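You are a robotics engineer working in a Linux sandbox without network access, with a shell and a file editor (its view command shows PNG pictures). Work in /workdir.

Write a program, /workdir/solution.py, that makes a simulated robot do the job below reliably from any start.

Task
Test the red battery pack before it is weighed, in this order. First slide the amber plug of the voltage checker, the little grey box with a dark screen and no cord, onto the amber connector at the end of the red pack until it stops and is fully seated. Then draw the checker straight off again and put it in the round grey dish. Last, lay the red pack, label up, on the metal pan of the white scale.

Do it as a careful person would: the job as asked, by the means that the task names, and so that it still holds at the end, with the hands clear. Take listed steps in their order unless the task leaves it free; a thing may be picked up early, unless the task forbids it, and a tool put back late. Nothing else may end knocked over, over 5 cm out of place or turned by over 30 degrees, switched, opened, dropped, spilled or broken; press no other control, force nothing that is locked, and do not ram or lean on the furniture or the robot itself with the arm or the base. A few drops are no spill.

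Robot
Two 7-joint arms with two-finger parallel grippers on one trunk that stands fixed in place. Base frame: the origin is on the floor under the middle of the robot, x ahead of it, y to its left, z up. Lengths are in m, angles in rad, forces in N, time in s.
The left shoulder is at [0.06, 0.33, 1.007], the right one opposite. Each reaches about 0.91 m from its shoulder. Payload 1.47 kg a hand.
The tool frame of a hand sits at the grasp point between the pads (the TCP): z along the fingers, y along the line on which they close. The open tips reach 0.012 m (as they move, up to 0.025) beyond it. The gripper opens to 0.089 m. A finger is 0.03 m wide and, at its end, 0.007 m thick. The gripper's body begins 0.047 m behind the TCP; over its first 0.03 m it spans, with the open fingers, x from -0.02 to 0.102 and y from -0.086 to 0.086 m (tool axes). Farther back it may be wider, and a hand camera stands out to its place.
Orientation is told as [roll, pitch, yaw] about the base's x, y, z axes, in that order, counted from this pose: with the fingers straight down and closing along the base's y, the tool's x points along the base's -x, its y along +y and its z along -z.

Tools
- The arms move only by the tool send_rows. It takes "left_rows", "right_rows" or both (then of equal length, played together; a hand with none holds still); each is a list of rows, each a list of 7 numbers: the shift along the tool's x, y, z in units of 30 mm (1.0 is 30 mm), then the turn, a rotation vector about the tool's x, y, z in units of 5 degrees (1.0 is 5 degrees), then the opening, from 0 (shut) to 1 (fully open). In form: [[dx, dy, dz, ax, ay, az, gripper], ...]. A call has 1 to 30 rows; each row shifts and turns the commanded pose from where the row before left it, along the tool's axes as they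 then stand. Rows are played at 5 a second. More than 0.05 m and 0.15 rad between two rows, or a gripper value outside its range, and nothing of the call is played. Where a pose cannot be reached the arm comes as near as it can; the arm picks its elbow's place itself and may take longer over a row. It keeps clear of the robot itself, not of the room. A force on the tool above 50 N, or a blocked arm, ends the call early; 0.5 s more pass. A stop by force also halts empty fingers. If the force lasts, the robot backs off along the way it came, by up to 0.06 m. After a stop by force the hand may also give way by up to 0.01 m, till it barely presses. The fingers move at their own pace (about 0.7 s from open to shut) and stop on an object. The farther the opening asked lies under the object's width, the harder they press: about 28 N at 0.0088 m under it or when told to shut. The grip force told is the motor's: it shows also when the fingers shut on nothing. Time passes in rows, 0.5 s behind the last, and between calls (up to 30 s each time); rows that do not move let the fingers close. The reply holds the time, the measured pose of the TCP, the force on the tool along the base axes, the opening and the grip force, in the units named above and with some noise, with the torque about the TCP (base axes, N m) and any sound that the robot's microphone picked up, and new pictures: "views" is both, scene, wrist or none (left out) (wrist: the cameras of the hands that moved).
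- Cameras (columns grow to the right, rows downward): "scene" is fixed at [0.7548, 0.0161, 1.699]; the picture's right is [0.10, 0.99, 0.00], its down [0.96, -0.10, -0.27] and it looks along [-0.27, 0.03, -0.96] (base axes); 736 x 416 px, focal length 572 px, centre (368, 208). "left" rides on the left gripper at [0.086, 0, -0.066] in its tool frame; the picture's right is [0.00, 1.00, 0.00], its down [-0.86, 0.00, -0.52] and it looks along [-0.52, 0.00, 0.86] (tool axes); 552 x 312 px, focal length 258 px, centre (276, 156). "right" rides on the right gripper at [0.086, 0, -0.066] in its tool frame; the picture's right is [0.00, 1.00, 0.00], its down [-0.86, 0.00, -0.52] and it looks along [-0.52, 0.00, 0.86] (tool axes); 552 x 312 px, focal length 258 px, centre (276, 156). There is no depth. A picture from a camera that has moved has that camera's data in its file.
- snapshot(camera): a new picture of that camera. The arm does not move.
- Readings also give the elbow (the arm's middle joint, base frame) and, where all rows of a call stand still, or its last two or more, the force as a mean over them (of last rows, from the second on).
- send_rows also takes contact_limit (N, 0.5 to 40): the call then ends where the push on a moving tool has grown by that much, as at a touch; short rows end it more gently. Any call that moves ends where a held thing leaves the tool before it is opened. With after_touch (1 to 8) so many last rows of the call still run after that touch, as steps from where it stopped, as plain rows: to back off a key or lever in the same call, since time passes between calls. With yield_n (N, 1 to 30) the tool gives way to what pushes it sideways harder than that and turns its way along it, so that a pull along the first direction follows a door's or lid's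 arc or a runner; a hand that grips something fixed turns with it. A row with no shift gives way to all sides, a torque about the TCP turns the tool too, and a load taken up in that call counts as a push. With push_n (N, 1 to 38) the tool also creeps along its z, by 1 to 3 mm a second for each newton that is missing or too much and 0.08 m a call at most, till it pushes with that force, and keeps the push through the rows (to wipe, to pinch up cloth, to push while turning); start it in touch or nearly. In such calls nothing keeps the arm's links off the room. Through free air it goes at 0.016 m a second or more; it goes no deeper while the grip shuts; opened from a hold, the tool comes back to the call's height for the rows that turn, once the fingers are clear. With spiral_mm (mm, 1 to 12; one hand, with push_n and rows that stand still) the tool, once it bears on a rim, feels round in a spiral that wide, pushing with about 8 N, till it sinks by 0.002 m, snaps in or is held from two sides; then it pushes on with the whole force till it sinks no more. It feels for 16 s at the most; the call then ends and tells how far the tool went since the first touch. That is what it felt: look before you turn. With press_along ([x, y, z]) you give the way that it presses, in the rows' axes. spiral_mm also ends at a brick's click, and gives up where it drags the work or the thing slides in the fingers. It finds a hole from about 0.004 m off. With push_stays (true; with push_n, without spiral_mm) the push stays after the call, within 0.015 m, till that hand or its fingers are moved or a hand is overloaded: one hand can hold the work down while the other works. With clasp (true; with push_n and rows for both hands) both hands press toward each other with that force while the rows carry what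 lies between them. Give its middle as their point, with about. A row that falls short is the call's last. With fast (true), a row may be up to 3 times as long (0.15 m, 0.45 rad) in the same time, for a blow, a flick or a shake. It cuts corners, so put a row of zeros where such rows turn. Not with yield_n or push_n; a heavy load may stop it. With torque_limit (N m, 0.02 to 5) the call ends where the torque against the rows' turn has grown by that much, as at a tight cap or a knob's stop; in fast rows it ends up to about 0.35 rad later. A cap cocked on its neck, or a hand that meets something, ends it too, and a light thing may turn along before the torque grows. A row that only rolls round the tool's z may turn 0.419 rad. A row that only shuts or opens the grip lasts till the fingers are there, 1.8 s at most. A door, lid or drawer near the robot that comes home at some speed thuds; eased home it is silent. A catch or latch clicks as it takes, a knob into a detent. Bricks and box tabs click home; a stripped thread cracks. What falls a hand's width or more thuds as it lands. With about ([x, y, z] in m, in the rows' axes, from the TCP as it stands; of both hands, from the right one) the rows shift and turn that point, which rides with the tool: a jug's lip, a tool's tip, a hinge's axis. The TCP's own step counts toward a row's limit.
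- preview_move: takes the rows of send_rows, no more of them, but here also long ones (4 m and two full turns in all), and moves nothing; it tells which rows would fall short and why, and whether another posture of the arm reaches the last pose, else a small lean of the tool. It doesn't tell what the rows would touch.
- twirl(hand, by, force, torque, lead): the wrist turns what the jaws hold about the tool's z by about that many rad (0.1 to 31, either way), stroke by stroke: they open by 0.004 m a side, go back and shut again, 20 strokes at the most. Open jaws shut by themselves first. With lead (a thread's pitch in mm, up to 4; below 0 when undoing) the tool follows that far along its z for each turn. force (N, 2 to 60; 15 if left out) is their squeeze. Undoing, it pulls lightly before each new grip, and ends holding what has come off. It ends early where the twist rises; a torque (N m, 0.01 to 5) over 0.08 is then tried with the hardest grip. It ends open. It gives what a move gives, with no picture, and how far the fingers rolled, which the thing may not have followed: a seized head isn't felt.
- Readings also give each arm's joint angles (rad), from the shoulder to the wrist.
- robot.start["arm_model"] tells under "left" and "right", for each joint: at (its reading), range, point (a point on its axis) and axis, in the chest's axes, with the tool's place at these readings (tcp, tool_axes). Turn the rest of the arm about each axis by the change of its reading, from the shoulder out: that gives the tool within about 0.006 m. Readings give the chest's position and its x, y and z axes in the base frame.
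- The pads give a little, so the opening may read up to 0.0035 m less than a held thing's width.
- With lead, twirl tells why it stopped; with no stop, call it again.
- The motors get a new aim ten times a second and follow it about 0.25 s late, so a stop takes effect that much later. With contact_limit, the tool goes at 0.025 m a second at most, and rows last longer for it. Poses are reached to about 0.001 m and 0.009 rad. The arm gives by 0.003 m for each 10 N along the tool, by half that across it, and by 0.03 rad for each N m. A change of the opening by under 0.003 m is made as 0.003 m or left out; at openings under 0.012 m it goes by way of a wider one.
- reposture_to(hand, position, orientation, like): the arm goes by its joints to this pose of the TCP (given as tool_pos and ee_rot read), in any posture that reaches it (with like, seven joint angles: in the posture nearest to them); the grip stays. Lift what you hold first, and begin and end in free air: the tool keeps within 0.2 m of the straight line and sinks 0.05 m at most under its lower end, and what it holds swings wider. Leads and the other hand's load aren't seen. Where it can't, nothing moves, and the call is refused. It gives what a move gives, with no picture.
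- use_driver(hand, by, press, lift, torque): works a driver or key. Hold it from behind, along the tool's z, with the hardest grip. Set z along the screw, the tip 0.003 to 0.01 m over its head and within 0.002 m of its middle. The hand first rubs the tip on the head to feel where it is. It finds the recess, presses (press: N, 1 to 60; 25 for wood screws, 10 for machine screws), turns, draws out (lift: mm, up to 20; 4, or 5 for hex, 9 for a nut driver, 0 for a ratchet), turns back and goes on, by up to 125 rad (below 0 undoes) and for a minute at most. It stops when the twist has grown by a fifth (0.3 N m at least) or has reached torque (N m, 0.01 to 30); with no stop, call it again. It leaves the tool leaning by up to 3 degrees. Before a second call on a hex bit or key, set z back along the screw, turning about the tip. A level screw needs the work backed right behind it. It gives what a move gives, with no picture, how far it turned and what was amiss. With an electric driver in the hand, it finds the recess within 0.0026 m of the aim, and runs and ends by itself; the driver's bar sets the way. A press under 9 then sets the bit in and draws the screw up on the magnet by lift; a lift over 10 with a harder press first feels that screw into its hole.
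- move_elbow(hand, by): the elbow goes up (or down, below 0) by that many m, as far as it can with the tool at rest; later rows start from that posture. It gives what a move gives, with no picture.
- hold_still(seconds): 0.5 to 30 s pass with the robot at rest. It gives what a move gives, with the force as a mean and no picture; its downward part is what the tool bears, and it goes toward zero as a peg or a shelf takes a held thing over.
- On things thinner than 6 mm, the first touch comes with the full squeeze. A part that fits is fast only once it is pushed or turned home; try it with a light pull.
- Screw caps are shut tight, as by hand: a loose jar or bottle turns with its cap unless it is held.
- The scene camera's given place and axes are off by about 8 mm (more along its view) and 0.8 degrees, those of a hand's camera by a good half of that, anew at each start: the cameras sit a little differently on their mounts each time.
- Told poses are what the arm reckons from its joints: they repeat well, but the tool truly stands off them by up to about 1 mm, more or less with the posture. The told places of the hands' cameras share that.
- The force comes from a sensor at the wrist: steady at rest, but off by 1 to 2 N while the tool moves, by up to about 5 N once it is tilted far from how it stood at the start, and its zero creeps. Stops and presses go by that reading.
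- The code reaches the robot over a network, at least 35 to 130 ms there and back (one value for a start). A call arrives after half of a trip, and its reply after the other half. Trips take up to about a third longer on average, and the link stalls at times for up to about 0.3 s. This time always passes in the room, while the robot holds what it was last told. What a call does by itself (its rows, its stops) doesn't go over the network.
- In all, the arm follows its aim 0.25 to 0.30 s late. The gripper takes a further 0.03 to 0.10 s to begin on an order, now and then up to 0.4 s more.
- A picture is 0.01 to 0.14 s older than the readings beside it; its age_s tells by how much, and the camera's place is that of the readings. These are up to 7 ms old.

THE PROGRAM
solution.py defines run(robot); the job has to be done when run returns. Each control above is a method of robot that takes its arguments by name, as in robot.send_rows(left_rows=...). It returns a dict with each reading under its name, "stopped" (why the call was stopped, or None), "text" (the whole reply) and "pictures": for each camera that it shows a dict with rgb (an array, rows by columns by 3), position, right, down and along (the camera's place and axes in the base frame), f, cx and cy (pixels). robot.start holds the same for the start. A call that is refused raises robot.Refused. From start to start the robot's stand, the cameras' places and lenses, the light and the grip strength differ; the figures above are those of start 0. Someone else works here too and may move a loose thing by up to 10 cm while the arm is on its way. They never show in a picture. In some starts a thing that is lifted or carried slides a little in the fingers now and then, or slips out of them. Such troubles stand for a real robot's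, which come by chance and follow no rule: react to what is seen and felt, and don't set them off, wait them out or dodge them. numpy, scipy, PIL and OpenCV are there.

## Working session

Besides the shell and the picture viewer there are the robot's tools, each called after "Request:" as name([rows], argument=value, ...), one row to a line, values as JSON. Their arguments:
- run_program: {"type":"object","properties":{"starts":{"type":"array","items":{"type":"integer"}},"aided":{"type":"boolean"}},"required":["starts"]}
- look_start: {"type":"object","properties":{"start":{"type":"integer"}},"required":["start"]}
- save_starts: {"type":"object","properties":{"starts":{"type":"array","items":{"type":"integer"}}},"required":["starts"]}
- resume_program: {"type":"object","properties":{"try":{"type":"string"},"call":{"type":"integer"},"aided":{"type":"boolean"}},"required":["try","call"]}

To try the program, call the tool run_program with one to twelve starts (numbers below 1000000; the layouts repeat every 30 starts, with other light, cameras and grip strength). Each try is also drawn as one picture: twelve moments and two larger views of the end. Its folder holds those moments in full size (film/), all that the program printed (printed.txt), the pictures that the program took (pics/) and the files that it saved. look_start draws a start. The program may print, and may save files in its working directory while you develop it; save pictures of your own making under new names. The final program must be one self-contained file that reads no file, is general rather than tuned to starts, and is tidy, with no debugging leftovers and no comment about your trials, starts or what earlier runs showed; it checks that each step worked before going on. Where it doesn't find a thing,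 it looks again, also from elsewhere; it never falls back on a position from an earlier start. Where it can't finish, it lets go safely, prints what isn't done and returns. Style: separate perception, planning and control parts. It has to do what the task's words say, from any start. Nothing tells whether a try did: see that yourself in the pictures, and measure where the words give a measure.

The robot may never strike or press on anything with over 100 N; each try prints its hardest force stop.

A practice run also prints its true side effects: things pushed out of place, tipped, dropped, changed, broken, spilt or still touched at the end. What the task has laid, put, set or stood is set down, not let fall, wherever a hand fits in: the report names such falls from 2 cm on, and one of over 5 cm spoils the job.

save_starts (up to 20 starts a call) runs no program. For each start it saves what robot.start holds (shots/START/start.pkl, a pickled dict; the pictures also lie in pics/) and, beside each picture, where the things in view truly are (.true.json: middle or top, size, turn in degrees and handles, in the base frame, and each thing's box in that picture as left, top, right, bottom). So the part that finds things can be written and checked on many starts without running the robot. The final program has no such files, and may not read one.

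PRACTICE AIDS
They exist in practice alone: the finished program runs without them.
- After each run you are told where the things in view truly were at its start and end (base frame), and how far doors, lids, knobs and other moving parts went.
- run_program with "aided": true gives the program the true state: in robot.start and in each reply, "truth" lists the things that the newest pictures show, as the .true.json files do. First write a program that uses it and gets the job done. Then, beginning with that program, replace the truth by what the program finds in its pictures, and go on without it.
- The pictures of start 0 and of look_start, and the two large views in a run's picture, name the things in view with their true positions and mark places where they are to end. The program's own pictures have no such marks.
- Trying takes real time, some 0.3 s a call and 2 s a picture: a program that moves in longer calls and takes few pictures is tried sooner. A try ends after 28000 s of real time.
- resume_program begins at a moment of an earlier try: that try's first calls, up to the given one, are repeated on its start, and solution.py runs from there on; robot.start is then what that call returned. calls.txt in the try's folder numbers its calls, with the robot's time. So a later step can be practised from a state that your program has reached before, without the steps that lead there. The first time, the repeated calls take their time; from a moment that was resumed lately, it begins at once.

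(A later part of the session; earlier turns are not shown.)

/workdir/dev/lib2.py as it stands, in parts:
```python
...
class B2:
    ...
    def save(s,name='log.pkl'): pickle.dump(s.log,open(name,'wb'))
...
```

```bash
cd /workdir && cat dev/hooks.py; sed -n 1,560p solution.py
```

```text
_wrap(World,'confirm',lambda s,r,*a:_report(f'confirm {r}'))
_wrap(World,'follow_load',lambda s,r,arm,*a:_report(f'follow sag{arm.sag*1e3:.1f}',True))
_wrap(World,'spot',lambda s,r,*a:_report(f'spot {r}',True) if _last else 0)
_wrap(World,'calibrate',lambda s,r,*a:_report(f'calib {r}') if _last else 0)
_wrap(World,'glimpse',lambda s,r,*a:(_last.clear(),_say('    glimpse',{k.name:v[:2] for k,v in r.items()})))
_wrap(Arm,'move_load',lambda s,r,*a:_report('lineup') if _last else 0)
_wrap(Squeeze,'close_by',lambda s,r,d:_say(f'      sq {d*1e3:.1f} F{s.force:.1f} span {s.span*1e3:.1f}',s.left.force,s.right.force))
_wrap(World,'note_grasp',lambda s,r,*a:_report('grasp'))
_glow=screen_glow
def screen_glow(*a):
    g=_glow(*a); _say('    glow',round(g,3)); return g
import os as _os
if _os.path.exists('/workdir/dev/inject.py'): exec(open('/workdir/dev/inject.py').read())
"""Tests the red pack with the voltage checker, stows the checker and lays the pack on the scale.

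Lengths are in m, forces in N, and headings, yaws and tilts in degrees.
"""
import itertools
from dataclasses import dataclass

import cv2
import numpy as np
from scipy.spatial.transform import Rotation

# =============================================================================
# Geometry
# =============================================================================

UP = np.array([0.0, 0.0, 1.0])
FINGERS_DOWN = np.diag([-1.0, 1.0, -1.0])


def unit(v):
    return v / np.maximum(np.linalg.norm(v, axis=-1, keepdims=True), 1e-12)


def flat_distance(a, b):
    return np.linalg.norm(a[:2] - b[:2])


def turn(axis, degrees):
    return Rotation.from_euler(axis, degrees, degrees=True).as_matrix()


def wrap(degrees):
    return (degrees + 180.0) % 360.0 - 180.0


@dataclass
class Pose:
    """A frame: its origin, and its axes as the columns of a matrix."""
    p: np.ndarray
    R: np.ndarray

    @staticmethod
    def level(x, y, z, heading):
        return Pose(np.array([x, y, z], float), turn("z", heading))

    @property
    def heading(self):
        return np.degrees(np.arctan2(self.R[1, 0], self.R[0, 0]))

    def __matmul__(self, other):
        return Pose(self.place(other.p), self.R @ other.R)

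    def inverse(self):
        return Pose(-self.R.T @ self.p, self.R.T)

    def place(self, points):
        return np.asarray(points, float) @ self.R.T + self.p

    def shifted(self, by):
        return Pose(self.p + np.asarray(by, float), self.R)

    def nudged(self, step):
        """Shifted by step[:3] and turned by step[3:], both in its own axes."""
        return self @ Pose(step[:3], Rotation.from_rotvec(step[3:]).as_matrix())

    def angle_to(self, other):
        return np.degrees(Rotation.from_matrix(self.R.T @ other.R).magnitude())

    def is_near(self, other, distance, angle):
        return np.linalg.norm(self.p - other.p) < distance and self.angle_to(other) < angle


def offset(x=0.0, y=0.0, z=0.0):
    return Pose.level(x, y, z, 0.0)


@dataclass
class Box:
    pose: Pose
    size: tuple

    def carried_by(self, frame):
        return Box(frame @ self.pose, self.size)

    def hides(self, points, eye, shrink=0.0):
        local, half = self.pose.inverse(), np.array(self.size) / 2 - shrink
        points = local.place(points)
        ray = local.place(eye) - points + 1e-9
        low, high = (-half - points) / ray, (half - points) / ray
        enter, leave = np.minimum(low, high).max(-1), np.maximum(low, high).min(-1)
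        return (enter < leave) & (leave > 0) & (enter < 1)

    def gap_to(self, points):
        """Distance of the points from the box as seen from above."""
        local = self.pose.inverse().place(points)[..., :2]
        return np.linalg.norm(np.maximum(np.abs(local) - np.array(self.size[:2]) / 2, 0), axis=-1)


def tool_axes(yaw, tilt, roll=0.0):
    """At yaw 0 the hand's camera is on the robot's side; tilt leans the hand toward its camera."""
    return turn("ZYX", [yaw, -tilt, roll]) @ FINGERS_DOWN


def tool_angles(axes):
    """Yaw, tilt and roll; the yaw runs from 0 to 360, as the wrist cannot pass yaw 0."""
    yaw, pitch, roll = Rotation.from_matrix(axes @ FINGERS_DOWN).as_euler("ZYX", degrees=True)
    return np.array([yaw % 360, -pitch, roll])


def finger_reach(opening):
    """How far the fingertips stand out beyond the TCP."""
    return np.interp(opening, (0.0, 0.027, 0.036, 0.045, 0.053, 0.071, 0.089),
                     (0.025, 0.0255, 0.0249, 0.0239, 0.0226, 0.0185, 0.0128))


def finger_points(opening):
    """Points over the ends and the backs of both fingers, in the tool frame."""
    profile = ((0.0, 0.0), (0.0075, 0.0), (0.0085, 0.015), (0.012, 0.025), (0.038, 0.035))
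    return np.array([(x, side * (opening / 2 + out), finger_reach(opening) - back)
                     for x in np.linspace(-0.015, 0.015, 7)
                     for side in (-1, 1) for out, back in profile])


def hand_boxes(opening):
    """Fingers, their links and the gripper's body in the tool frame, a little oversize."""
    tip, boxes = finger_reach(opening), [Box(offset(0, 0, -0.13), (0.06, 0.17, 0.165))]
    for side in (-1, 1):
        boxes += [Box(offset(0, side * (opening / 2 + 0.004), tip - 0.02), (0.033, 0.012, 0.041)),
                  Box(offset(0, side * (opening / 2 + 0.018), tip - 0.055), (0.036, 0.04, 0.04))]
    return boxes


# =============================================================================
# Perception: edge models of the things
# =============================================================================

# How log(R, G, B) steps from outside an outline to inside it; 1 is a clear edge.
REDDER = (2.0, -2.0, 0.0)
LESS_RED = (-2.0, 2.0, 0.0)
DARKER = (-1.0, -1.2, -1.0)
DARKER_AND_REDDER = (3.0, -3.8, -0.2)
A_SHADE_DARKER = (-2.5, -2.5, -2.5)
MORE_AMBER = (5.0, -3.5, -1.5)
ANY_STEP = (0.0, 0.0, 0.0)
ANY_STEP_GAIN = 4.0


def straight_edge(start, end, outward, count, faces=(UP, -UP), radius=0.0):
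    """Samples of an edge that shows wherever just one of its two faces does."""
    start, end = np.array(start, float), np.array(end, float)
    return [(start + (end - start) * (i + 0.5) / count, unit(end - start),
             np.array(outward, float), *faces, radius) for i in range(count)]


def box_edges(box, radius, spacing):
    half, eye, samples = np.array(box.size) / 2 - radius, np.eye(3), []
    for along, a, b in itertools.product(range(3), (-1, 1), (-1, 1)):
        first, second = a * eye[(along + 1) % 3], b * eye[(along + 2) % 3]
        middle, arm = box.pose.p + half * (first + second), half * eye[along]
        count = max(1, round(2 * half[along] / spacing))
        samples += straight_edge(middle - arm, middle + arm, first + second, count,
                                 (first, second), radius)
    return samples


def patch_edges(centre, size, spacing):
    half, samples = np.array([*size, 0.0]) / 2, []
    for along, side in itertools.product(range(2), (-1, 1)):
        outward, arm = side * np.eye(3)[1 - along], half * np.eye(3)[along]
        middle = centre + half * outward
        samples += straight_edge(middle - arm, middle + arm, outward,
                                 max(2, round(size[along] / spacing)))
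    return samples


def ring_edges(centre, radius, count, wall=0.0):
    """Samples of a level circle, at the foot of a wall of this slope if one is given."""
    spokes = [turn("z", 360 * i / count)[:, 0] for i in range(count)]
    return [(centre + radius * s, np.cross(UP, s), s, UP - wall * s, -UP, 0.0) for s in spokes]


def open_finger_edges():
    samples = []
    for side in (-1, 1):
        for start, end, outward, count in (
                ((-0.011, 0.0445, 0.0111), (0.011, 0.0445, 0.0111), (0, 0, 1), 8),
                ((-0.0145, 0.0445, -0.012), (-0.0145, 0.0445, 0.008), (-1, 0, 0), 8),
                ((0.0152, 0.047, 0.0108), (0.0152, 0.0505, 0.0108), (0, 0, 1), 4),
                ((0.0152, 0.052, -0.003), (0.0152, 0.052, 0.008), (0, 1, 0), 6),
                ((0.0152, 0.053, -0.019), (0.0152, 0.053, -0.009), (0, 1, 0), 6)):
            samples += straight_edge(*(np.array([start, end, outward]) * (1, side, 1)), count)
    return samples


class Shape:
    """The outlines of a thing in its own frame: x ahead, z up from its foot."""

    def __init__(self, name, outlines, bounds=None, solids=(), grain=0.002, is_round=False):
        self.name, self.bounds, self.solids = name, bounds, solids
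        self.grain, self.is_round = grain, is_round
        samples = [(*s, step, part) for part, (edges, step) in enumerate(outlines) for s in edges]
        (self.point, self.tangent, self.outward, self.face_a, self.face_b, self.radius,
         self.step, self.part) = (np.array(column) for column in zip(*samples))

    def outline(self, eye):
        """Index, place and outward direction of the edge samples seen from eye."""
        ray = eye - self.point
        shown = ((ray * self.face_a).sum(1) > 0) != ((ray * self.face_b).sum(1) > 0)
        across = unit(np.cross(self.tangent, ray))
        across *= np.sign((across * self.outward).sum(1))[:, None]
        points = self.point + self.radius[:, None] * across
        for solid in self.solids:
            shown &= ~solid.hides(points, eye, shrink=0.0012)
        return np.flatnonzero(shown), points[shown], across[shown]


class Block(Shape):
    """A rounded box with a dark patch on top and an amber connector at its +x end."""

    def __init__(self, name, size, radius, nose, patch_x, patch_size, steps):
        self.length, self.width, self.height = size
        self.nose = self.length / 2 + nose
        self.patch = Box(offset(patch_x, 0, self.height), (*patch_size, 0.0))
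        body = Box(offset(z=self.height / 2), size)
        connector = Box(offset(self.nose - nose / 2, 0, self.height / 2), (nose, 0.0157, 0.008))
        edges = (box_edges(body, radius, 0.004), patch_edges(self.patch.pose.p, patch_size, 0.004),
                 box_edges(connector, 0.0005, 0.003))
        bounds = Box(offset(nose / 2, 0, self.height / 2), np.add(size, (nose, 0, 0)))
        super().__init__(name, zip(edges, steps), bounds, (body, connector))

    def leaning(self, pitch):
        """The block's pose with one end propped up and the other at height 0."""
        return Pose(abs(np.sin(np.radians(pitch))) * self.nose * UP, turn("y", pitch))


PACK = Block("red pack", (0.072, 0.0337, 0.021), 0.004, 0.011, 0.0056, (0.0432, 0.0246),
             (REDDER, LESS_RED, ANY_STEP))
CHECKER = Block("checker", (0.0485, 0.032, 0.013), 0.003, 0.010, -0.002, (0.0124, 0.0266),
                (DARKER, DARKER_AND_REDDER, MORE_AMBER))

DISH_RADIUS, DISH_HEIGHT = 0.046, 0.020
DISH_FLOOR_RADIUS, DISH_FLOOR = 0.0347, 0.002
DISH = Shape("dish", [
    (ring_edges((0, 0, DISH_HEIGHT), DISH_RADIUS, 20), ANY_STEP),
    (ring_edges((0, 0, DISH_HEIGHT), DISH_RADIUS - 0.0022, 40), A_SHADE_DARKER),
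    (ring_edges((0, 0, DISH_FLOOR), DISH_FLOOR_RADIUS, 40, wall=2.0), ANY_STEP),
], Box(offset(z=DISH_HEIGHT / 2), (2 * DISH_RADIUS, 2 * DISH_RADIUS, DISH_HEIGHT)), is_round=True)

# The scale's frame lies under the middle of its pan; its keys are toward -x.
PAN_SIZE, PAN_HEIGHT = 0.124, 0.030
PAN = Box(offset(z=PAN_HEIGHT - 0.002), (PAN_SIZE, PAN_SIZE, 0.004))
SCALE_BODY = Box(offset(-0.024, 0, 0.011), (0.180, 0.130, 0.022))
SCALE = Shape("scale", [
    (box_edges(SCALE_BODY, 0.005, 0.016), ANY_STEP),
    (patch_edges((0, 0, PAN_HEIGHT), (PAN_SIZE, PAN_SIZE), 0.014), ANY_STEP),
    (ring_edges((-0.092, -0.045, 0.023), 0.008, 8)
     + ring_edges((-0.092, 0.045, 0.023), 0.008, 8), DARKER),
    (patch_edges((-0.092, 0, 0.022), (0.020, 0.050), 0.010), ANY_STEP),
], Box(offset(-0.024, 0, PAN_HEIGHT / 2), (0.180, 0.130, PAN_HEIGHT)), (SCALE_BODY, PAN), 0.003)

OPEN_FINGERS = Shape("fingers", [(open_finger_edges(), ANY_STEP)])


# =============================================================================
# Perception: finding the models in pictures
# =============================================================================

def told_camera(picture):
    axes = np.array([picture[k] for k in ("right", "down", "along")], float).T
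    return Pose(np.array(picture["position"], float), Rotation.from_matrix(axes).as_matrix())


class View:
    """A picture, its camera (axes: right, down, along) and the boxes that stand in its way."""

    def __init__(self, picture, camera, obstacles=()):
        self.camera, self.obstacles = camera, obstacles
        self.focal = picture["f"]
        self.centre = np.array([picture["cx"], picture["cy"]]) - 0.5
        self.rgb = np.asarray(picture["rgb"], np.float32)
        self.colour = cv2.GaussianBlur(self.rgb, (0, 0), 0.7) + 12.0

    def project(self, points):
        local = self.camera.inverse().place(points)
        return self.centre + self.focal * local[..., :2] / np.maximum(local[..., 2:], 1e-4)

    def sees(self, points):
        pixels = self.project(points)
        seen = ((pixels > 2) & (pixels < np.array(self.rgb.shape[1::-1]) - 3)).all(-1)
        for box in self.obstacles:
            seen[seen] = ~box.hides(points[seen], self.camera.p)
        return seen

    def colour_at(self, pixels):
        maps = np.clip(pixels, -9, 9999).astype(np.float32)
        return cv2.remap(self.colour, maps, None, cv2.INTER_LINEAR,
                         borderMode=cv2.BORDER_REPLICATE)


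def edge_strength(change, step):
    """How well a change of log colour (last axis) answers the expected step."""
    step = np.asarray(step)
    return np.where(step.any(-1), (change * step).sum(-1),
                    ANY_STEP_GAIN * np.linalg.norm(change, axis=-1))


def match_edges(view, shape, pose, reach):
    """For each visible edge sample, the best picture edge within reach (m) across it.

    Returns the samples' indices, offsets (px), strengths, and the offsets'
    derivatives by a nudge of the pose.
    """
    index, points, across = shape.outline(pose.inverse().place(view.camera.p))
    seen = view.sees(pose.place(points))
    index, points, across = index[seen], points[seen], across[seen]
    if len(index) < 8:
        return None
    pixels, tiny = view.project(pose.place(points)), 1e-4
    by_axis = np.stack([view.project(pose.place(points + tiny * axis)) - pixels
                        for axis in np.eye(3)], 1) / tiny
    tangent = unit(np.einsum("nij,ni->nj", by_axis, shape.tangent[index]))
    normal = tangent[:, ::-1] * (1, -1)
    slope = np.einsum("nij,nj->ni", by_axis, normal)
    sense = np.sign((slope * across).sum(1))[:, None]
    normal, slope = normal * sense, slope * sense

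    window = max(1.5, reach * np.median(np.linalg.norm(slope, axis=1)))
    count = int(np.ceil(2 * window)) + 5
    offsets = np.arange(-count, count + 1) / 2
    line = pixels[:, None] + offsets[:, None] * normal[:, None]
    profile = sum(view.colour_at(line + s * tangent[:, None]) for s in (-1, 0, 1)) / 3
    inside, outside, offsets = profile[:, :-4], profile[:, 4:], offsets[2:-2]
    strength = edge_strength(np.log(inside / outside), shape.step[index][:, None])
    peak = (strength[:, 3:-3] >= strength[:, 2:-4]) & (strength[:, 3:-3] >= strength[:, 4:-2])
    liked = np.tanh(strength / 2) * np.exp(-0.25 * (offsets / window) ** 2)
    best = np.where(peak, liked[:, 3:-3], -1).argmax(1) + 3
    rows = np.arange(len(index))
    found = np.clip(strength[rows, best] * peak[rows, best - 3], 0, 1)

    # Log colours tell what an edge is; plain ones tell without bias where it lies.
    change = inside - outside
    steep = np.einsum("nkc,nc->nk", change, change[rows, best])
    best += steep[rows[:, None], best[:, None] + np.arange(-2, 3)].argmax(1) - 2
    before, at, after = (steep[rows, best + k] for k in (-1, 0, 1))
    fine = np.clip((after - before) / np.maximum(2 * at - before - after, 1e-6), -1, 1) / 4
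    return index, offsets[best] + fine, found, np.hstack([slope, np.cross(points, slope)])


@dataclass
class Sighting:
    pose: Pose
    score: float      # share of the visible outline that the picture confirms
    shown: float      # share of the outline that is in view

    @property
    def merit(self):
        return self.score * min(1.0, 0.5 + self.shown)

    def carried_by(self, frame):
        return Sighting(frame @ self.pose, self.score, self.shown)


def fit(view, shape, pose, spread, reach=0.005):
    """Draws a pose onto the picture's edges; spread bounds its six nudges (m, rad)."""
    spread, total = np.array(spread), np.zeros(6)
    for share in (1.0, 0.6, 0.35, 0.2, 0.2):
        matches = match_edges(view, shape, pose, reach * share)
        if matches is None:
            return Sighting(pose, 0.0, 0.0)
        _, shift, strength, slope = matches
        step = np.zeros(6)
        for blur in (8.0, 4.0, 2.0, 1.0, 1.0):
            miss = (shift - slope @ step) / (blur * max(share, 0.5))
            weight = 4 * strength / (1 + miss ** 2)
            step = np.linalg.solve((slope.T * weight) @ slope + np.diag(spread ** -2),
                                   slope.T @ (weight * shift) - total / spread ** 2)
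        pose, total = pose.nudged(step), total + step
    return rate(view, shape, pose)


def rate(view, shape, pose):
    matches = match_edges(view, shape, pose, 0.0008)
    if matches is None:
        return Sighting(pose, 0.0, 0.0)
    index, shift, strength, slope = matches
    slack = np.maximum(1.0, 0.0007 * np.linalg.norm(slope[:, :3], axis=1))
    support = strength * np.exp(-0.5 * (shift / slack) ** 4)
    parts = [shape.part[index] == part for part in np.unique(shape.part[index])]
    score = np.average([support[p].mean() for p in parts], weights=[p.sum() ** 0.5 for p in parts])
    whole = len(shape.outline(pose.inverse().place(view.camera.p))[0])
    return Sighting(pose, score, len(index) / whole)


def candidates(view, shape, rest, area, count=5):
    """Likely poses within area (x0, x1, y0, y1) of a shape that lies as rest does.

    The picture is rectified onto the plane of the shape's top, and the outline
    as seen from above is slid and turned over it.
    """
    index, points, across = shape.outline(rest.inverse().place(rest.p + 100 * UP))
    points, across = rest.place(points), across @ rest.R.T
    grain, top = shape.grain, np.percentile(points[:, 2], 75)
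    pad = int(np.linalg.norm(points[:, :2], axis=1).max() / grain) + 2
    xs, ys = (np.arange(lo - pad * grain, hi + pad * grain, grain)
              for lo, hi in (area[:2], area[2:]))
    plane = np.stack(np.broadcast_arrays(xs[:, None], ys[None, :], top), -1)
    colour = sum(view.colour_at(view.project(plane + np.r_[corner, 0] * grain / 4))
                 for corner in itertools.product((-1, 1), repeat=2)) / 4
    seen = view.sees(plane)
    d_x, d_y = np.gradient(-2 * np.log(colour), axis=(0, 1))
    answers = {}

    def answer(step, sector):
        if (step, sector) not in answers:
            c, s = np.cos(sector * np.pi / 8), np.sin(sector * np.pi / 8)
            match = (edge_strength(c * d_x + s * d_y, np.float32(step))
                     - 0.7 * np.abs(edge_strength(c * d_y - s * d_x, np.float32(step))))
            match = cv2.dilate(np.clip(match * seen, 0, 1).astype(np.float32), np.ones((3, 3)))
            answers[step, sector] = (100 * np.where(seen, match, 0.3)).astype(np.uint16)
        return answers[step, sector]

    rows, columns = len(xs) - 2 * pad, len(ys) - 2 * pad
    headings = [0] if shape.is_round else range(0, 360, 6)
    scores = np.zeros((len(headings), rows, columns), np.uint16)
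    for score, heading in zip(scores, headings):
        cells = np.rint(points @ turn("z", heading).T / grain).astype(int) + pad
        bearings = np.arctan2(across[:, 1], across[:, 0]) + np.radians(heading)
        sectors = np.rint(bearings / (np.pi / 8)).astype(int) % 16
        for (i, j, _), sector, step in zip(cells, sectors, shape.step[index]):
            score += answer(tuple(step), sector)[i:i + rows, j:j + columns]

    best, poses = cv2.blur(scores.max(0).astype(np.float32), (3, 3)), []
    for _ in range(count):
        i, j = np.unravel_index(best.argmax(), best.shape)
        if best[i, j] < 35 * len(index):
            break
        heading = headings[scores[:, i, j].argmax()]
        poses += [Pose.level(xs[i + pad], ys[j + pad], 0, heading + flip) @ rest
                  for flip in ((0,) if shape.is_round else (0, 180))]
        best[max(0, i - 4):i + 5, max(0, j - 4):j + 5] = 0
    return poses


# Spreads of the nudges x, y, z, roll, pitch, yaw that a fit may make.
LYING = (0.02, 0.02, 1e-5, 1e-5, 1e-5, 0.3)
ANY_HEIGHT = (0.02, 0.02, 0.02, 1e-5, 1e-5, 0.3)
LEANING = (0.02, 0.02, 0.02, 0.01, 0.3, 0.3)
IN_FINGERS = (0.0002, 0.0005, 0.002, 1e-5, 0.01, 0.005)
SHIFTED = (0.003, 0.003, 1e-5, 1e-5, 1e-5, 0.003)


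def best_of(sightings):
    return max(sightings, key=lambda s: s.merit, default=Sighting(None, 0.0, 0.0))


def search(view, shape, rest, area, spread):
    return best_of(fit(view, shape, pose, spread) for pose in candidates(view, shape, rest, area))


def camera_mount(picture, told):
    """Where a hand's camera sits in the tool frame, judged by the open fingers in its picture."""
    view, spread = View(picture, told), (0.01, 0.01, 0.01, 0.004, 0.004, 0.004)
    across = np.linspace(-0.012, 0.012, 7)
    guesses = itertools.product(across, across, (-0.012, 0, 0.012))
    best = best_of(fit(view, OPEN_FINGERS, offset(*told.R @ guess), spread) for guess in guesses)
    best = fit(view, OPEN_FINGERS, best.pose, spread, reach=0.002)
    return Sighting(best.pose.inverse() @ told, best.score, best.shown)


def sag_in_fingers(view, block, gripped):
    """How far the block has sunk since it was sighted as just gripped; None if it hangs askew."""
    seen = best_of(fit(view, block, gripped.pose @ offset(z=-sunk), IN_FINGERS, reach=0.002)
                   for sunk in np.arange(0, 0.019, 0.002))
    if seen.merit <= 0.53 * gripped.merit:
        return None
    return -(gripped.pose.inverse() @ seen.pose).p[2]


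def screen_glow(view, checker):
    """Share of the checker's screen that glows red."""
    grid = np.mgrid[-0.5:0.5:16j, -0.5:0.5:40j, 0:0:1j].reshape(3, -1).T * CHECKER.patch.size
    pixels = view.project((checker @ CHECKER.patch.pose).place(grid))
    red, green, _ = view.colour_at(pixels[None]).T
    return np.mean((red > 110) & (red > 1.5 * green))


# =============================================================================
# Perception: what is known of the bench
# =============================================================================

THINGS = (PACK, CHECKER, DISH, SCALE)
USUAL_BENCH_HEIGHT = 0.75
WORK_AREA = (0.40, 0.95, -0.55, 0.55)
CONVINCING = 0.5    # merit of a sighting that shows a thing at a new place
PLAUSIBLE = 0.4     # merit that is enough where the thing is expected


def area_round(point, reach):
    return point[0] - reach, point[0] + reach, point[1] - reach, point[1] + reach


class World:
    """Where the things are, kept up to date from the cameras and the hands' readings."""

    def __init__(self, robot, arms):
        self.robot, self.arms = robot, arms
        self.bench = USUAL_BENCH_HEIGHT
        self.places = {}        # where each thing last lay
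        self.mounts = {}        # each hand's camera in its tool frame
        self.first_seen = {}    # each hand's load in its tool frame, as it looked when gripped
        self.told_mounts = {
            arm: arm.pose.inverse() @ told_camera(robot.start["pictures"][arm.side])
            for arm in arms}

    def pose(self, shape):
        for arm in self.arms:
            if arm.load is shape:
                return arm.load_pose
        return self.places.get(shape)

    def bounds(self, shape):
        return shape.bounds.carried_by(self.pose(shape))

    def support(self, point):
        """Height of what a loose thing at this point lies on."""
        if SCALE in self.places and PAN.carried_by(self.places[SCALE]).gap_to(point) == 0:
            return self.bench + PAN_HEIGHT
        if DISH in self.places and flat_distance(point, self.places[DISH].p) < DISH_RADIUS / 2:
            return self.bench + DISH_FLOOR
        return self.bench

    def laid_flat(self, shape, pose):
        height = self.support(pose.p) if isinstance(shape, Block) else self.bench
        return Pose.level(*pose.p[:2], height, pose.heading)

    def lies_flat(self, shape):
        pose = self.pose(shape)
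        return pose.is_near(self.laid_flat(shape, pose), 0.004, 4)

    def gap_to(self, shape, points):
        """Distance of the points from a thing, or from the dish's wall, as seen from above."""
        if shape is not DISH:
            return self.bounds(shape).gap_to(points)
        radius = np.linalg.norm((points - self.pose(DISH).p)[..., :2], axis=-1)
        return np.maximum(0.0, np.maximum(radius - DISH_RADIUS, DISH_FLOOR_RADIUS - radius))

    def top(self, shape):
        return self.pose(shape).p[2] + shape.bounds.size[2]

    def may_lean(self, shape, pose):
        """Whether a block at this pose is close enough to another thing to be propped up by it."""
        return isinstance(shape, Block) and any(
            self.gap_to(other, pose.place(shape.point)).min() < 0.015
            for other in self.places if other is not shape)

    def rests_on(self, shape, holder):
        pose = self.pose(shape)
        distance = flat_distance(pose.p, self.pose(holder).p)
        if holder is DISH:
            return distance < 0.03 and pose.p[2] < self.top(DISH) - 0.002
```

```bash
cd /workdir && cmp solution.py src/final_v4.py && cat > dev/verify.py <<'E'
import glob,os,sys,numpy as np
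from PIL import Image,ImageDraw
runs=sorted(glob.glob(sys.argv[1]),key=lambda r:int(r.split('start')[-1]))
A=Image.new('RGB',(6*300,2*340)); B=Image.new('RGB',(6*330,4*260))
for i,r in enumerate(runs):
    best=None
    for f in sorted(glob.glob(r+'/pics/*_left.png')):
        a=np.asarray(Image.open(f).convert('RGB')).astype(float)[215:245,250:305]
        g=np.mean((a[...,0]>170)&(a[...,0]>1.4*a[...,1])&(a[...,2]>0.8*a[...,1]))
        d=np.mean(np.asarray(Image.open(f).convert('RGB')).astype(float)[190:212,250:305].max(-1)<110)
        if best is None or g*d>best[0]: best=(g*d,f)
    im=Image.open(best[1]).convert('RGB').crop((206,152,346,312)).resize((300,340),Image.BICUBIC)
    im=Image.fromarray(((np.asarray(im)/255.)**0.7*255).astype('uint8'))
    ImageDraw.Draw(im).text((4,4),r.split('_')[-1]+' '+os.path.basename(best[1]),fill='yellow')
    A.paste(im,((i%6)*300,(i//6)*340))
    for k,side in enumerate(('left','right')):
        f=sorted(glob.glob(r+f'/pics/*_{side}.png'))[-1]
        im=Image.open(f).convert('RGB').crop((126,36,426,276)).resize((325,260),Image.BICUBIC)
        ImageDraw.Draw(im).text((4,4),r.split('_')[-1]+' '+os.path.basename(f),fill='yellow')
        B.paste(im,((i%6)*330,((i//6)*2+k)*260))
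A.save('v/seated.png'); B.save('v/ends.png')
E
python dev/verify.py 'runs/030_*'
```

```text
(no output)
```

View /workdir/v/seated.png

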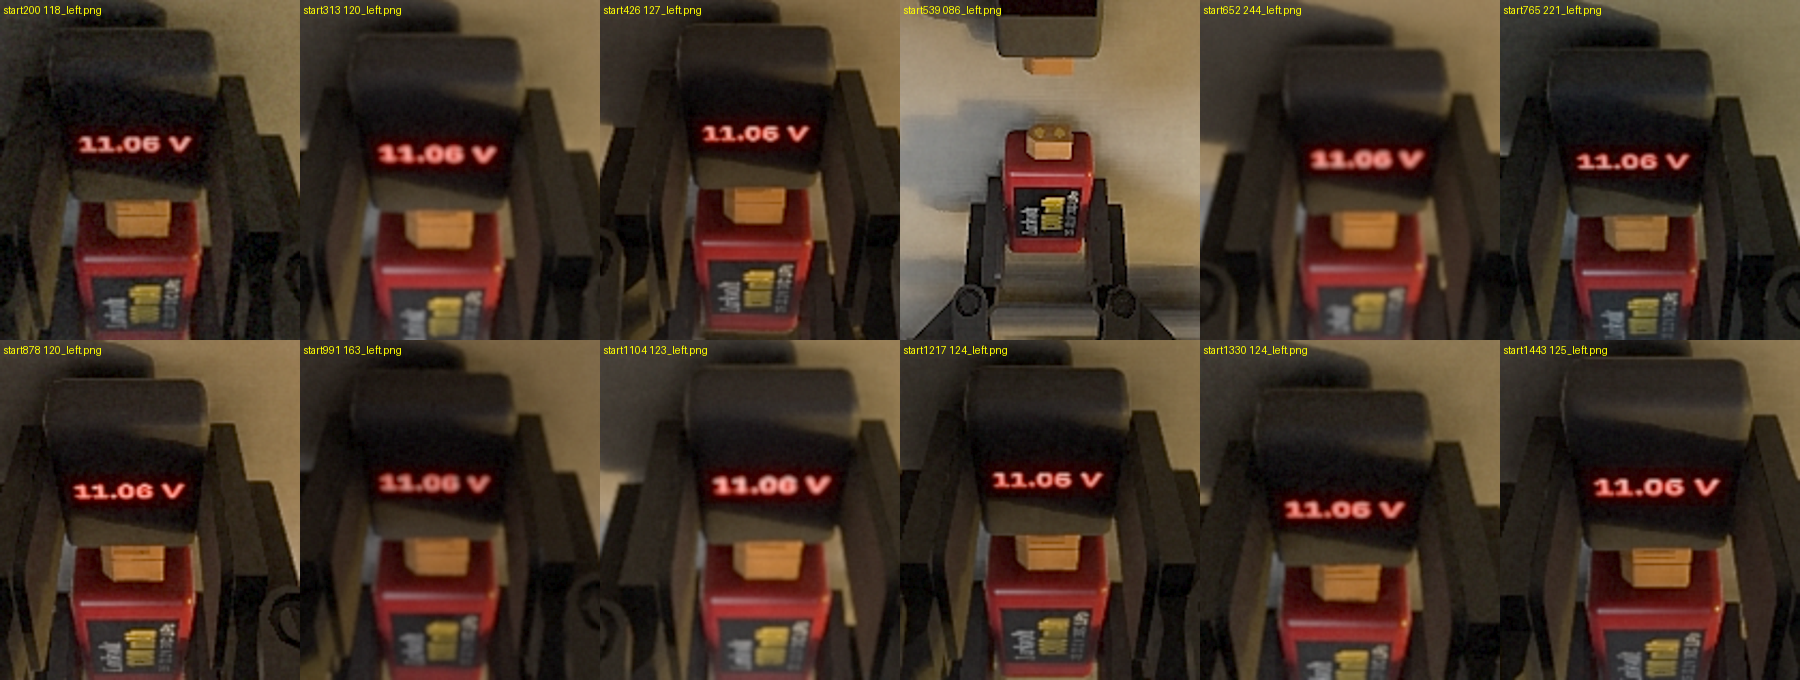

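View /workdir/v/ends.png

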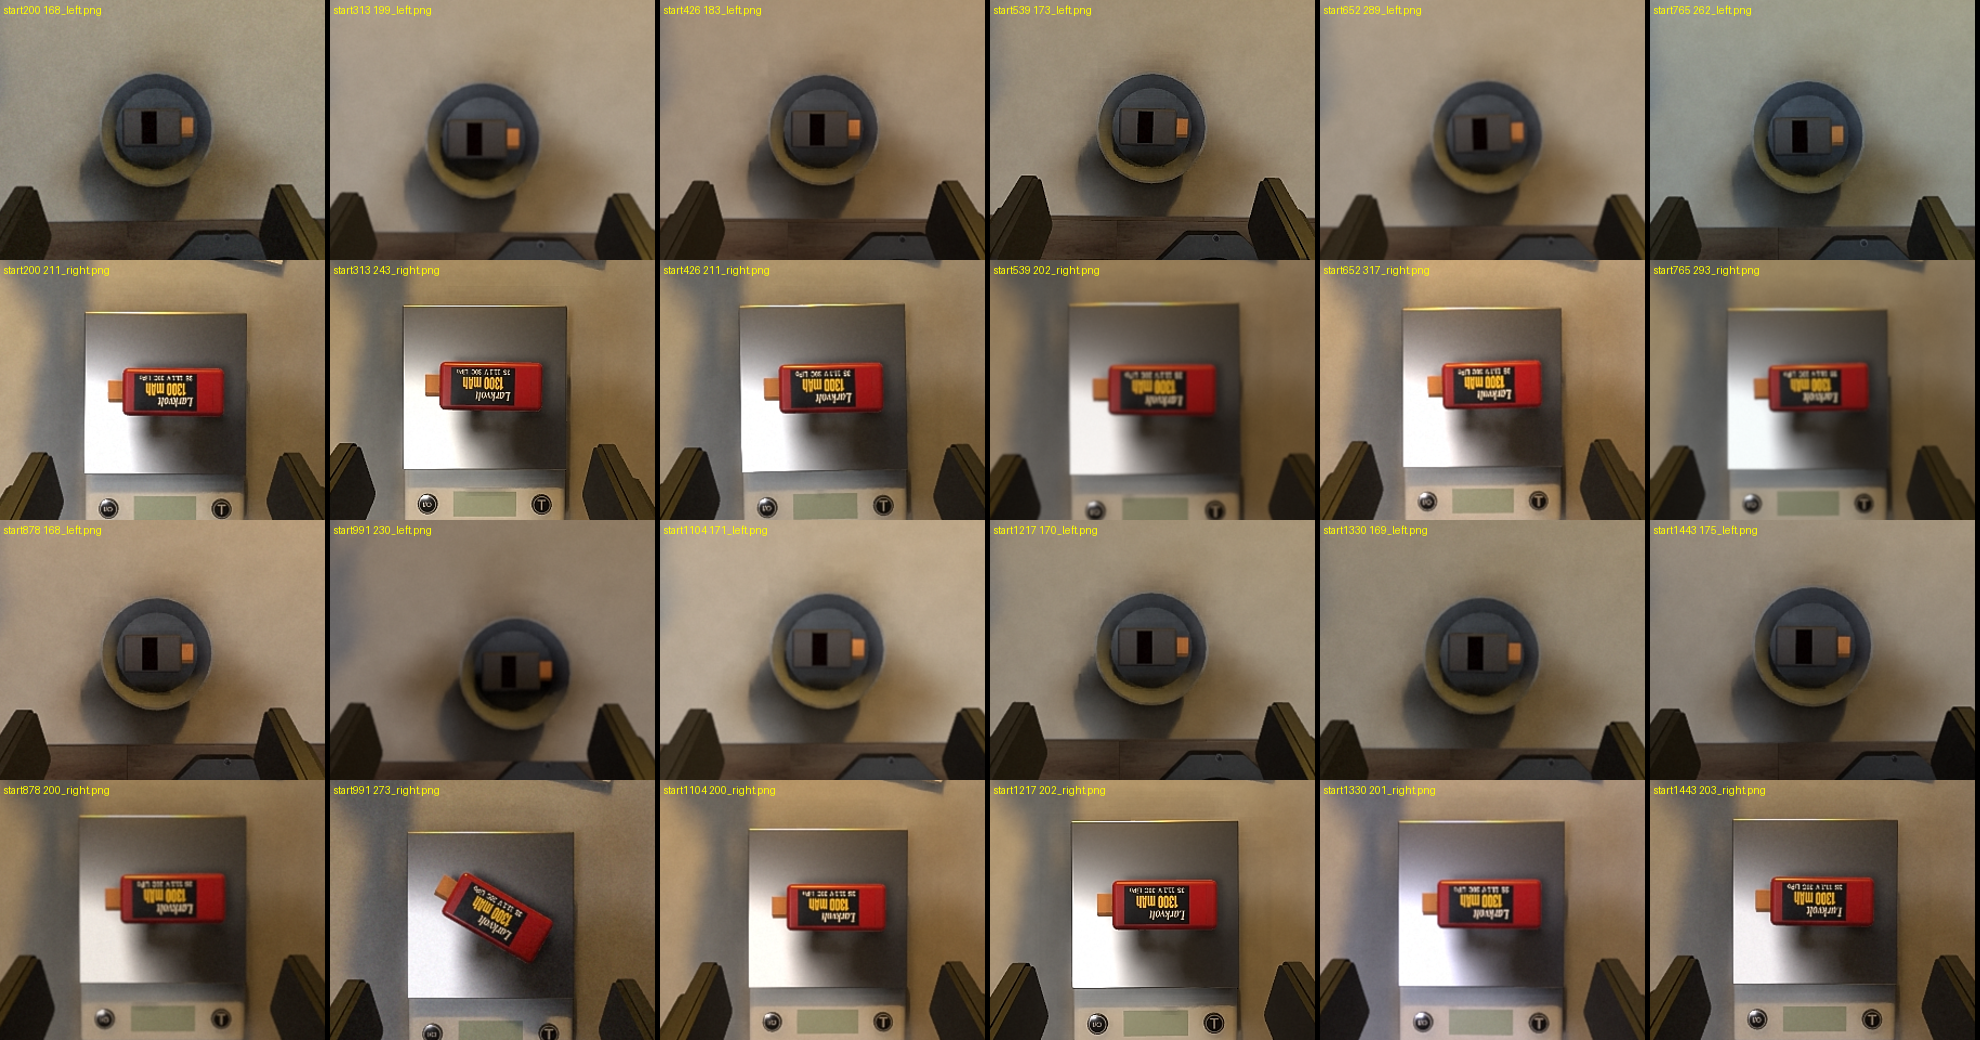

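```bash
cd /workdir && ls runs/030_start539/pics | grep left.png | tr '\n' ' '; echo; ls runs/030_start765/pics | grep png | tr '\n' ' '; echo; ls runs/030_start313/pics | grep png | tr '\n' ' '; echo; ls runs/030_start991/pics | grep png | tr '\n' ' '
python - <<'E'
import glob,os,numpy as np
from PIL import Image,ImageDraw
def tile(f,crop=(206,132,346,312),size=(210,270)):
    im=Image.open(f).convert('RGB').crop(crop).resize(size,Image.BICUBIC)
    im=Image.fromarray(((np.asarray(im)/255.)**0.65*255).astype('uint8'))
    ImageDraw.Draw(im).text((4,4),f.split('/')[1][4:]+' '+os.path.basename(f),fill='yellow'); return im
a=[f for f in sorted(glob.glob('runs/030_start539/pics/*_left.png')) if 90<int(os.path.basename(f)[:3])<155]
b=[f for f in sorted(glob.glob('runs/030_start765/pics/*_left.png')) if 20<int(os.path.basename(f)[:3])<125]
fs=a[:9]; fs+= [None]*(9-len(fs)); fs+=b[:18]
out=Image.new('RGB',(9*210,3*270))
for i,f in enumerate(fs):
    if f: out.paste(tile(f),((i%9)*210,(i//9)*270))
out.save('v/chk.png')
E
```

```text
000_left.png 016_left.png 019_left.png 024_left.png 029_left.png 031_left.png 035_left.png 037_left.png 040_left.png 086_left.png 091_left.png 094_left.png 097_left.png 099_left.png 101_left.png 121_left.png 140_left.png 144_left.png 146_left.png 148_left.png 150_left.png 153_left.png 155_left.png 156_left.png 158_left.png 160_left.png 161_left.png 170_left.png 173_left.png 
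000_left.png 000_right.png 000_scene.png 004_scene.png 008_right.png 011_right.png 016_left.png 020_left.png 025_left.png 030_left.png 032_left.png 035_left.png 038_left.png 049_right.png 054_right.png 056_right.png 059_right.png 062_right.png 064_right.png 066_right.png 069_right.png 076_right.png 081_right.png 083_right.png 086_left.png 091_left.png 093_left.png 096_left.png 099_left.png 101_left.png 130_left.png 149_left.png 164_scene.png 167_right.png 171_right.png 175_left.png 178_left.png 183_right.png 188_right.png 190_right.png 192_left.png 197_left.png 199_left.png 202_left.png 204_left.png 206_left.png 221_left.png 235_left.png 236_right.png 239_left.png 241_left.png 243_left.png 246_left.png 248_left.png 250_left.png 251_left.png 259_left.png 262_left.png 266_right.png 268_right.png 270_right.png 272_right.png 274_right.png 277_right.png 279_right.png 281_right.png 282_right.png 289_right.png 293_right.png 295_scene.png 
000_left.png 000_right.png 000_scene.png 004_scene.png 008_right.png 011_right.png 016_left.png 020_left.png 025_left.png 030_left.png 032_left.png 035_left.png 038_left.png 049_right.png 054_right.png 057_right.png 060_right.png 062_right.png 065_right.png 067_right.png 069_right.png 077_right.png 082_right.png 084_right.png 087_left.png 092_left.png 094_left.png 097_left.png 100_left.png 102_left.png 120_left.png 138_left.png 139_right.png 142_left.png 146_left.png 148_left.png 150_left.png 152_left.png 154_left.png 155_left.png 164_left.png 167_left.png 171_right.png 174_right.png 176_right.png 185_scene.png 188_right.png 191_right.png 196_left.png 199_left.png 204_right.png 207_right.png 210_right.png 214_right.png 217_right.png 220_right.png 222_right.png 224_right.png 226_right.png 228_right.png 231_right.png 232_right.png 239_right.png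 243_right.png 245_scene.png 
000_left.png 000_right.png 000_scene.png 004_scene.png 008_right.png 011_right.png 016_left.png 019_left.png 024_left.png 029_left.png 031_left.png 035_left.png 037_left.png 049_right.png 053_right.png 056_right.png 059_right.png 062_right.png 065_right.png 075_scene.png 079_right.png 082_right.png 087_left.png 090_left.png 096_right.png 101_right.png 103_right.png 107_right.png 109_right.png 112_right.png 115_right.png 122_right.png 126_right.png 128_right.png 131_left.png 136_left.png 138_left.png 141_left.png 143_left.png 145_left.png 163_left.png 178_left.png 179_right.png 182_left.png 185_left.png 188_left.png 190_left.png 192_left.png 194_left.png 195_left.png 203_left.png 206_left.png 216_scene.png 219_right.png 222_right.png 227_left.png 230_left.png 234_right.png 239_right.png 241_right.png 244_right.png 246_right.png 248_right.png 250_right.png 252_right.png 255_right.png 257_right.png 259_right.png 261_right.png 262_right.png 270_right.png 273_right.png 275_scene.png 
```

View /workdir/v/chk.png

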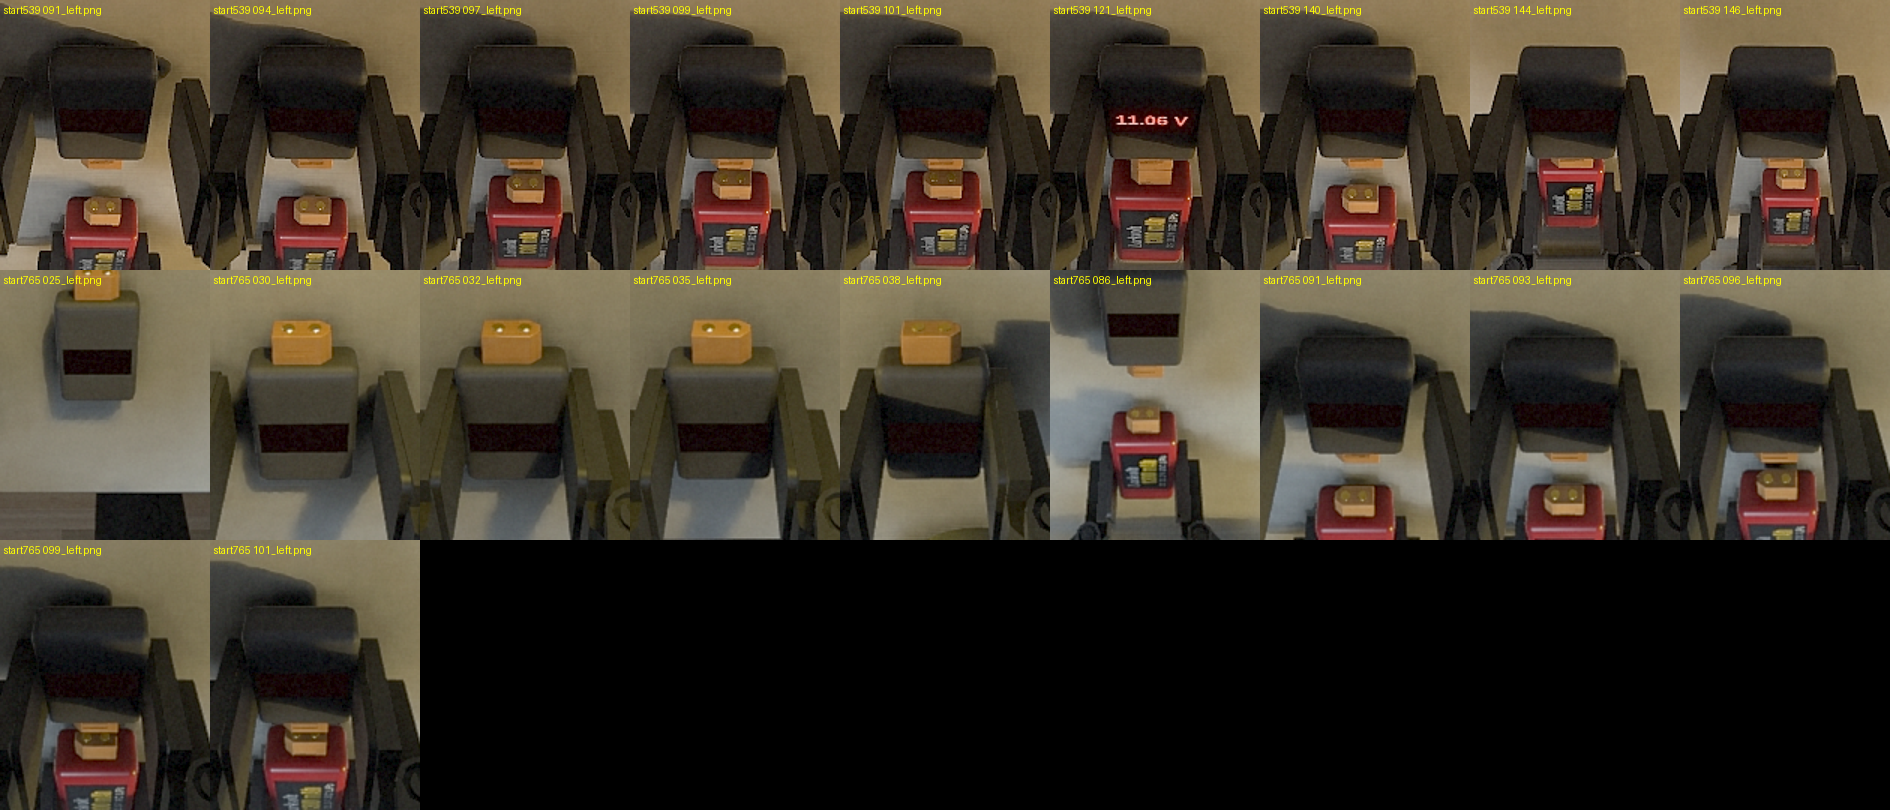

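```bash
cd /workdir && python -c "
from PIL import Image
import numpy as np
d='runs/030_start765/pics/'
names=['093_left','096_left','101_left','130_left','149_left','199_left','202_left','206_left','221_left','235_left']
ims=[Image.open(d+n+'.png').convert('RGB') for n in names]
crop=(206,152,346,312)
out=Image.new('RGB',(5*392,2*448))
for i,im in enumerate(ims):
    a=np.asarray(im.crop(crop).resize((392,448),Image.BICUBIC)).astype(float)/255
    a=(a**0.55*255).astype('uint8')
    out.paste(Image.fromarray(a),((i%5)*392,(i//5)*448))
out.save('v/m765b.png')
"; cat runs/030_start765/pics/101_left.json; echo; cat runs/030_start765/pics/130_left.json; echo;  cat runs/030_start765/pics/206_left.json; echo; cat runs/030_start765/pics/221_left.json; grep -l "did not seat" runs/*/printed.txt; grep -c "" /dev/null; grep -l " glow " runs/*/trace.txt | wc -l; grep -h " glow " runs/*/trace.txt | awk '{print ($3<0.04)?"dark":"lit"}' | sort | uniq -c; grep -H " glow " runs/*/trace.txt | awk '$NF<0.04'
```

```text
{"position": [0.6059, 0.1198, 0.8313], "right": [0.9997, 0.0235, -0.0065], "down": [0.0216, -0.7316, 0.6814], "along": [0.0112, -0.6813, -0.7319], "f": 257.7, "cx": 276.0, "cy": 156.0, "age_s": 0.108}
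{"position": [0.6128, 0.103, 0.8283], "right": [0.9995, 0.0302, 0.0074], "down": [0.0162, -0.7096, 0.7044], "along": [0.0265, -0.704, -0.7097], "f": 257.7, "cx": 276.0, "cy": 156.0, "age_s": 0.108}
{"position": [0.6063, 0.1189, 0.8305], "right": [0.9998, 0.0218, -0.0043], "down": [0.0187, -0.7264, 0.687], "along": [0.0118, -0.687, -0.7267], "f": 257.7, "cx": 276.0, "cy": 156.0, "age_s": 0.108}
{"position": [0.6112, 0.1087, 0.8319], "right": [0.9998, 0.0203, 0.003], "down": [0.0129, -0.7374, 0.6753], "along": [0.0159, -0.6751, -0.7376], "f": 257.7, "cx": 276.0, "cy": 156.0, "age_s": 0.133}runs/021_start10/printed.txt
runs/021_start11/printed.txt
runs/021_start13/printed.txt
runs/030_start652/printed.txt
0
84
      3 dark
     84 lit
runs/021_start10/trace.txt: 200.9     glow 0.0
runs/021_start11/trace.txt: 121.7     glow 0.0
runs/021_start13/trace.txt: 145.6     glow 0.0
```

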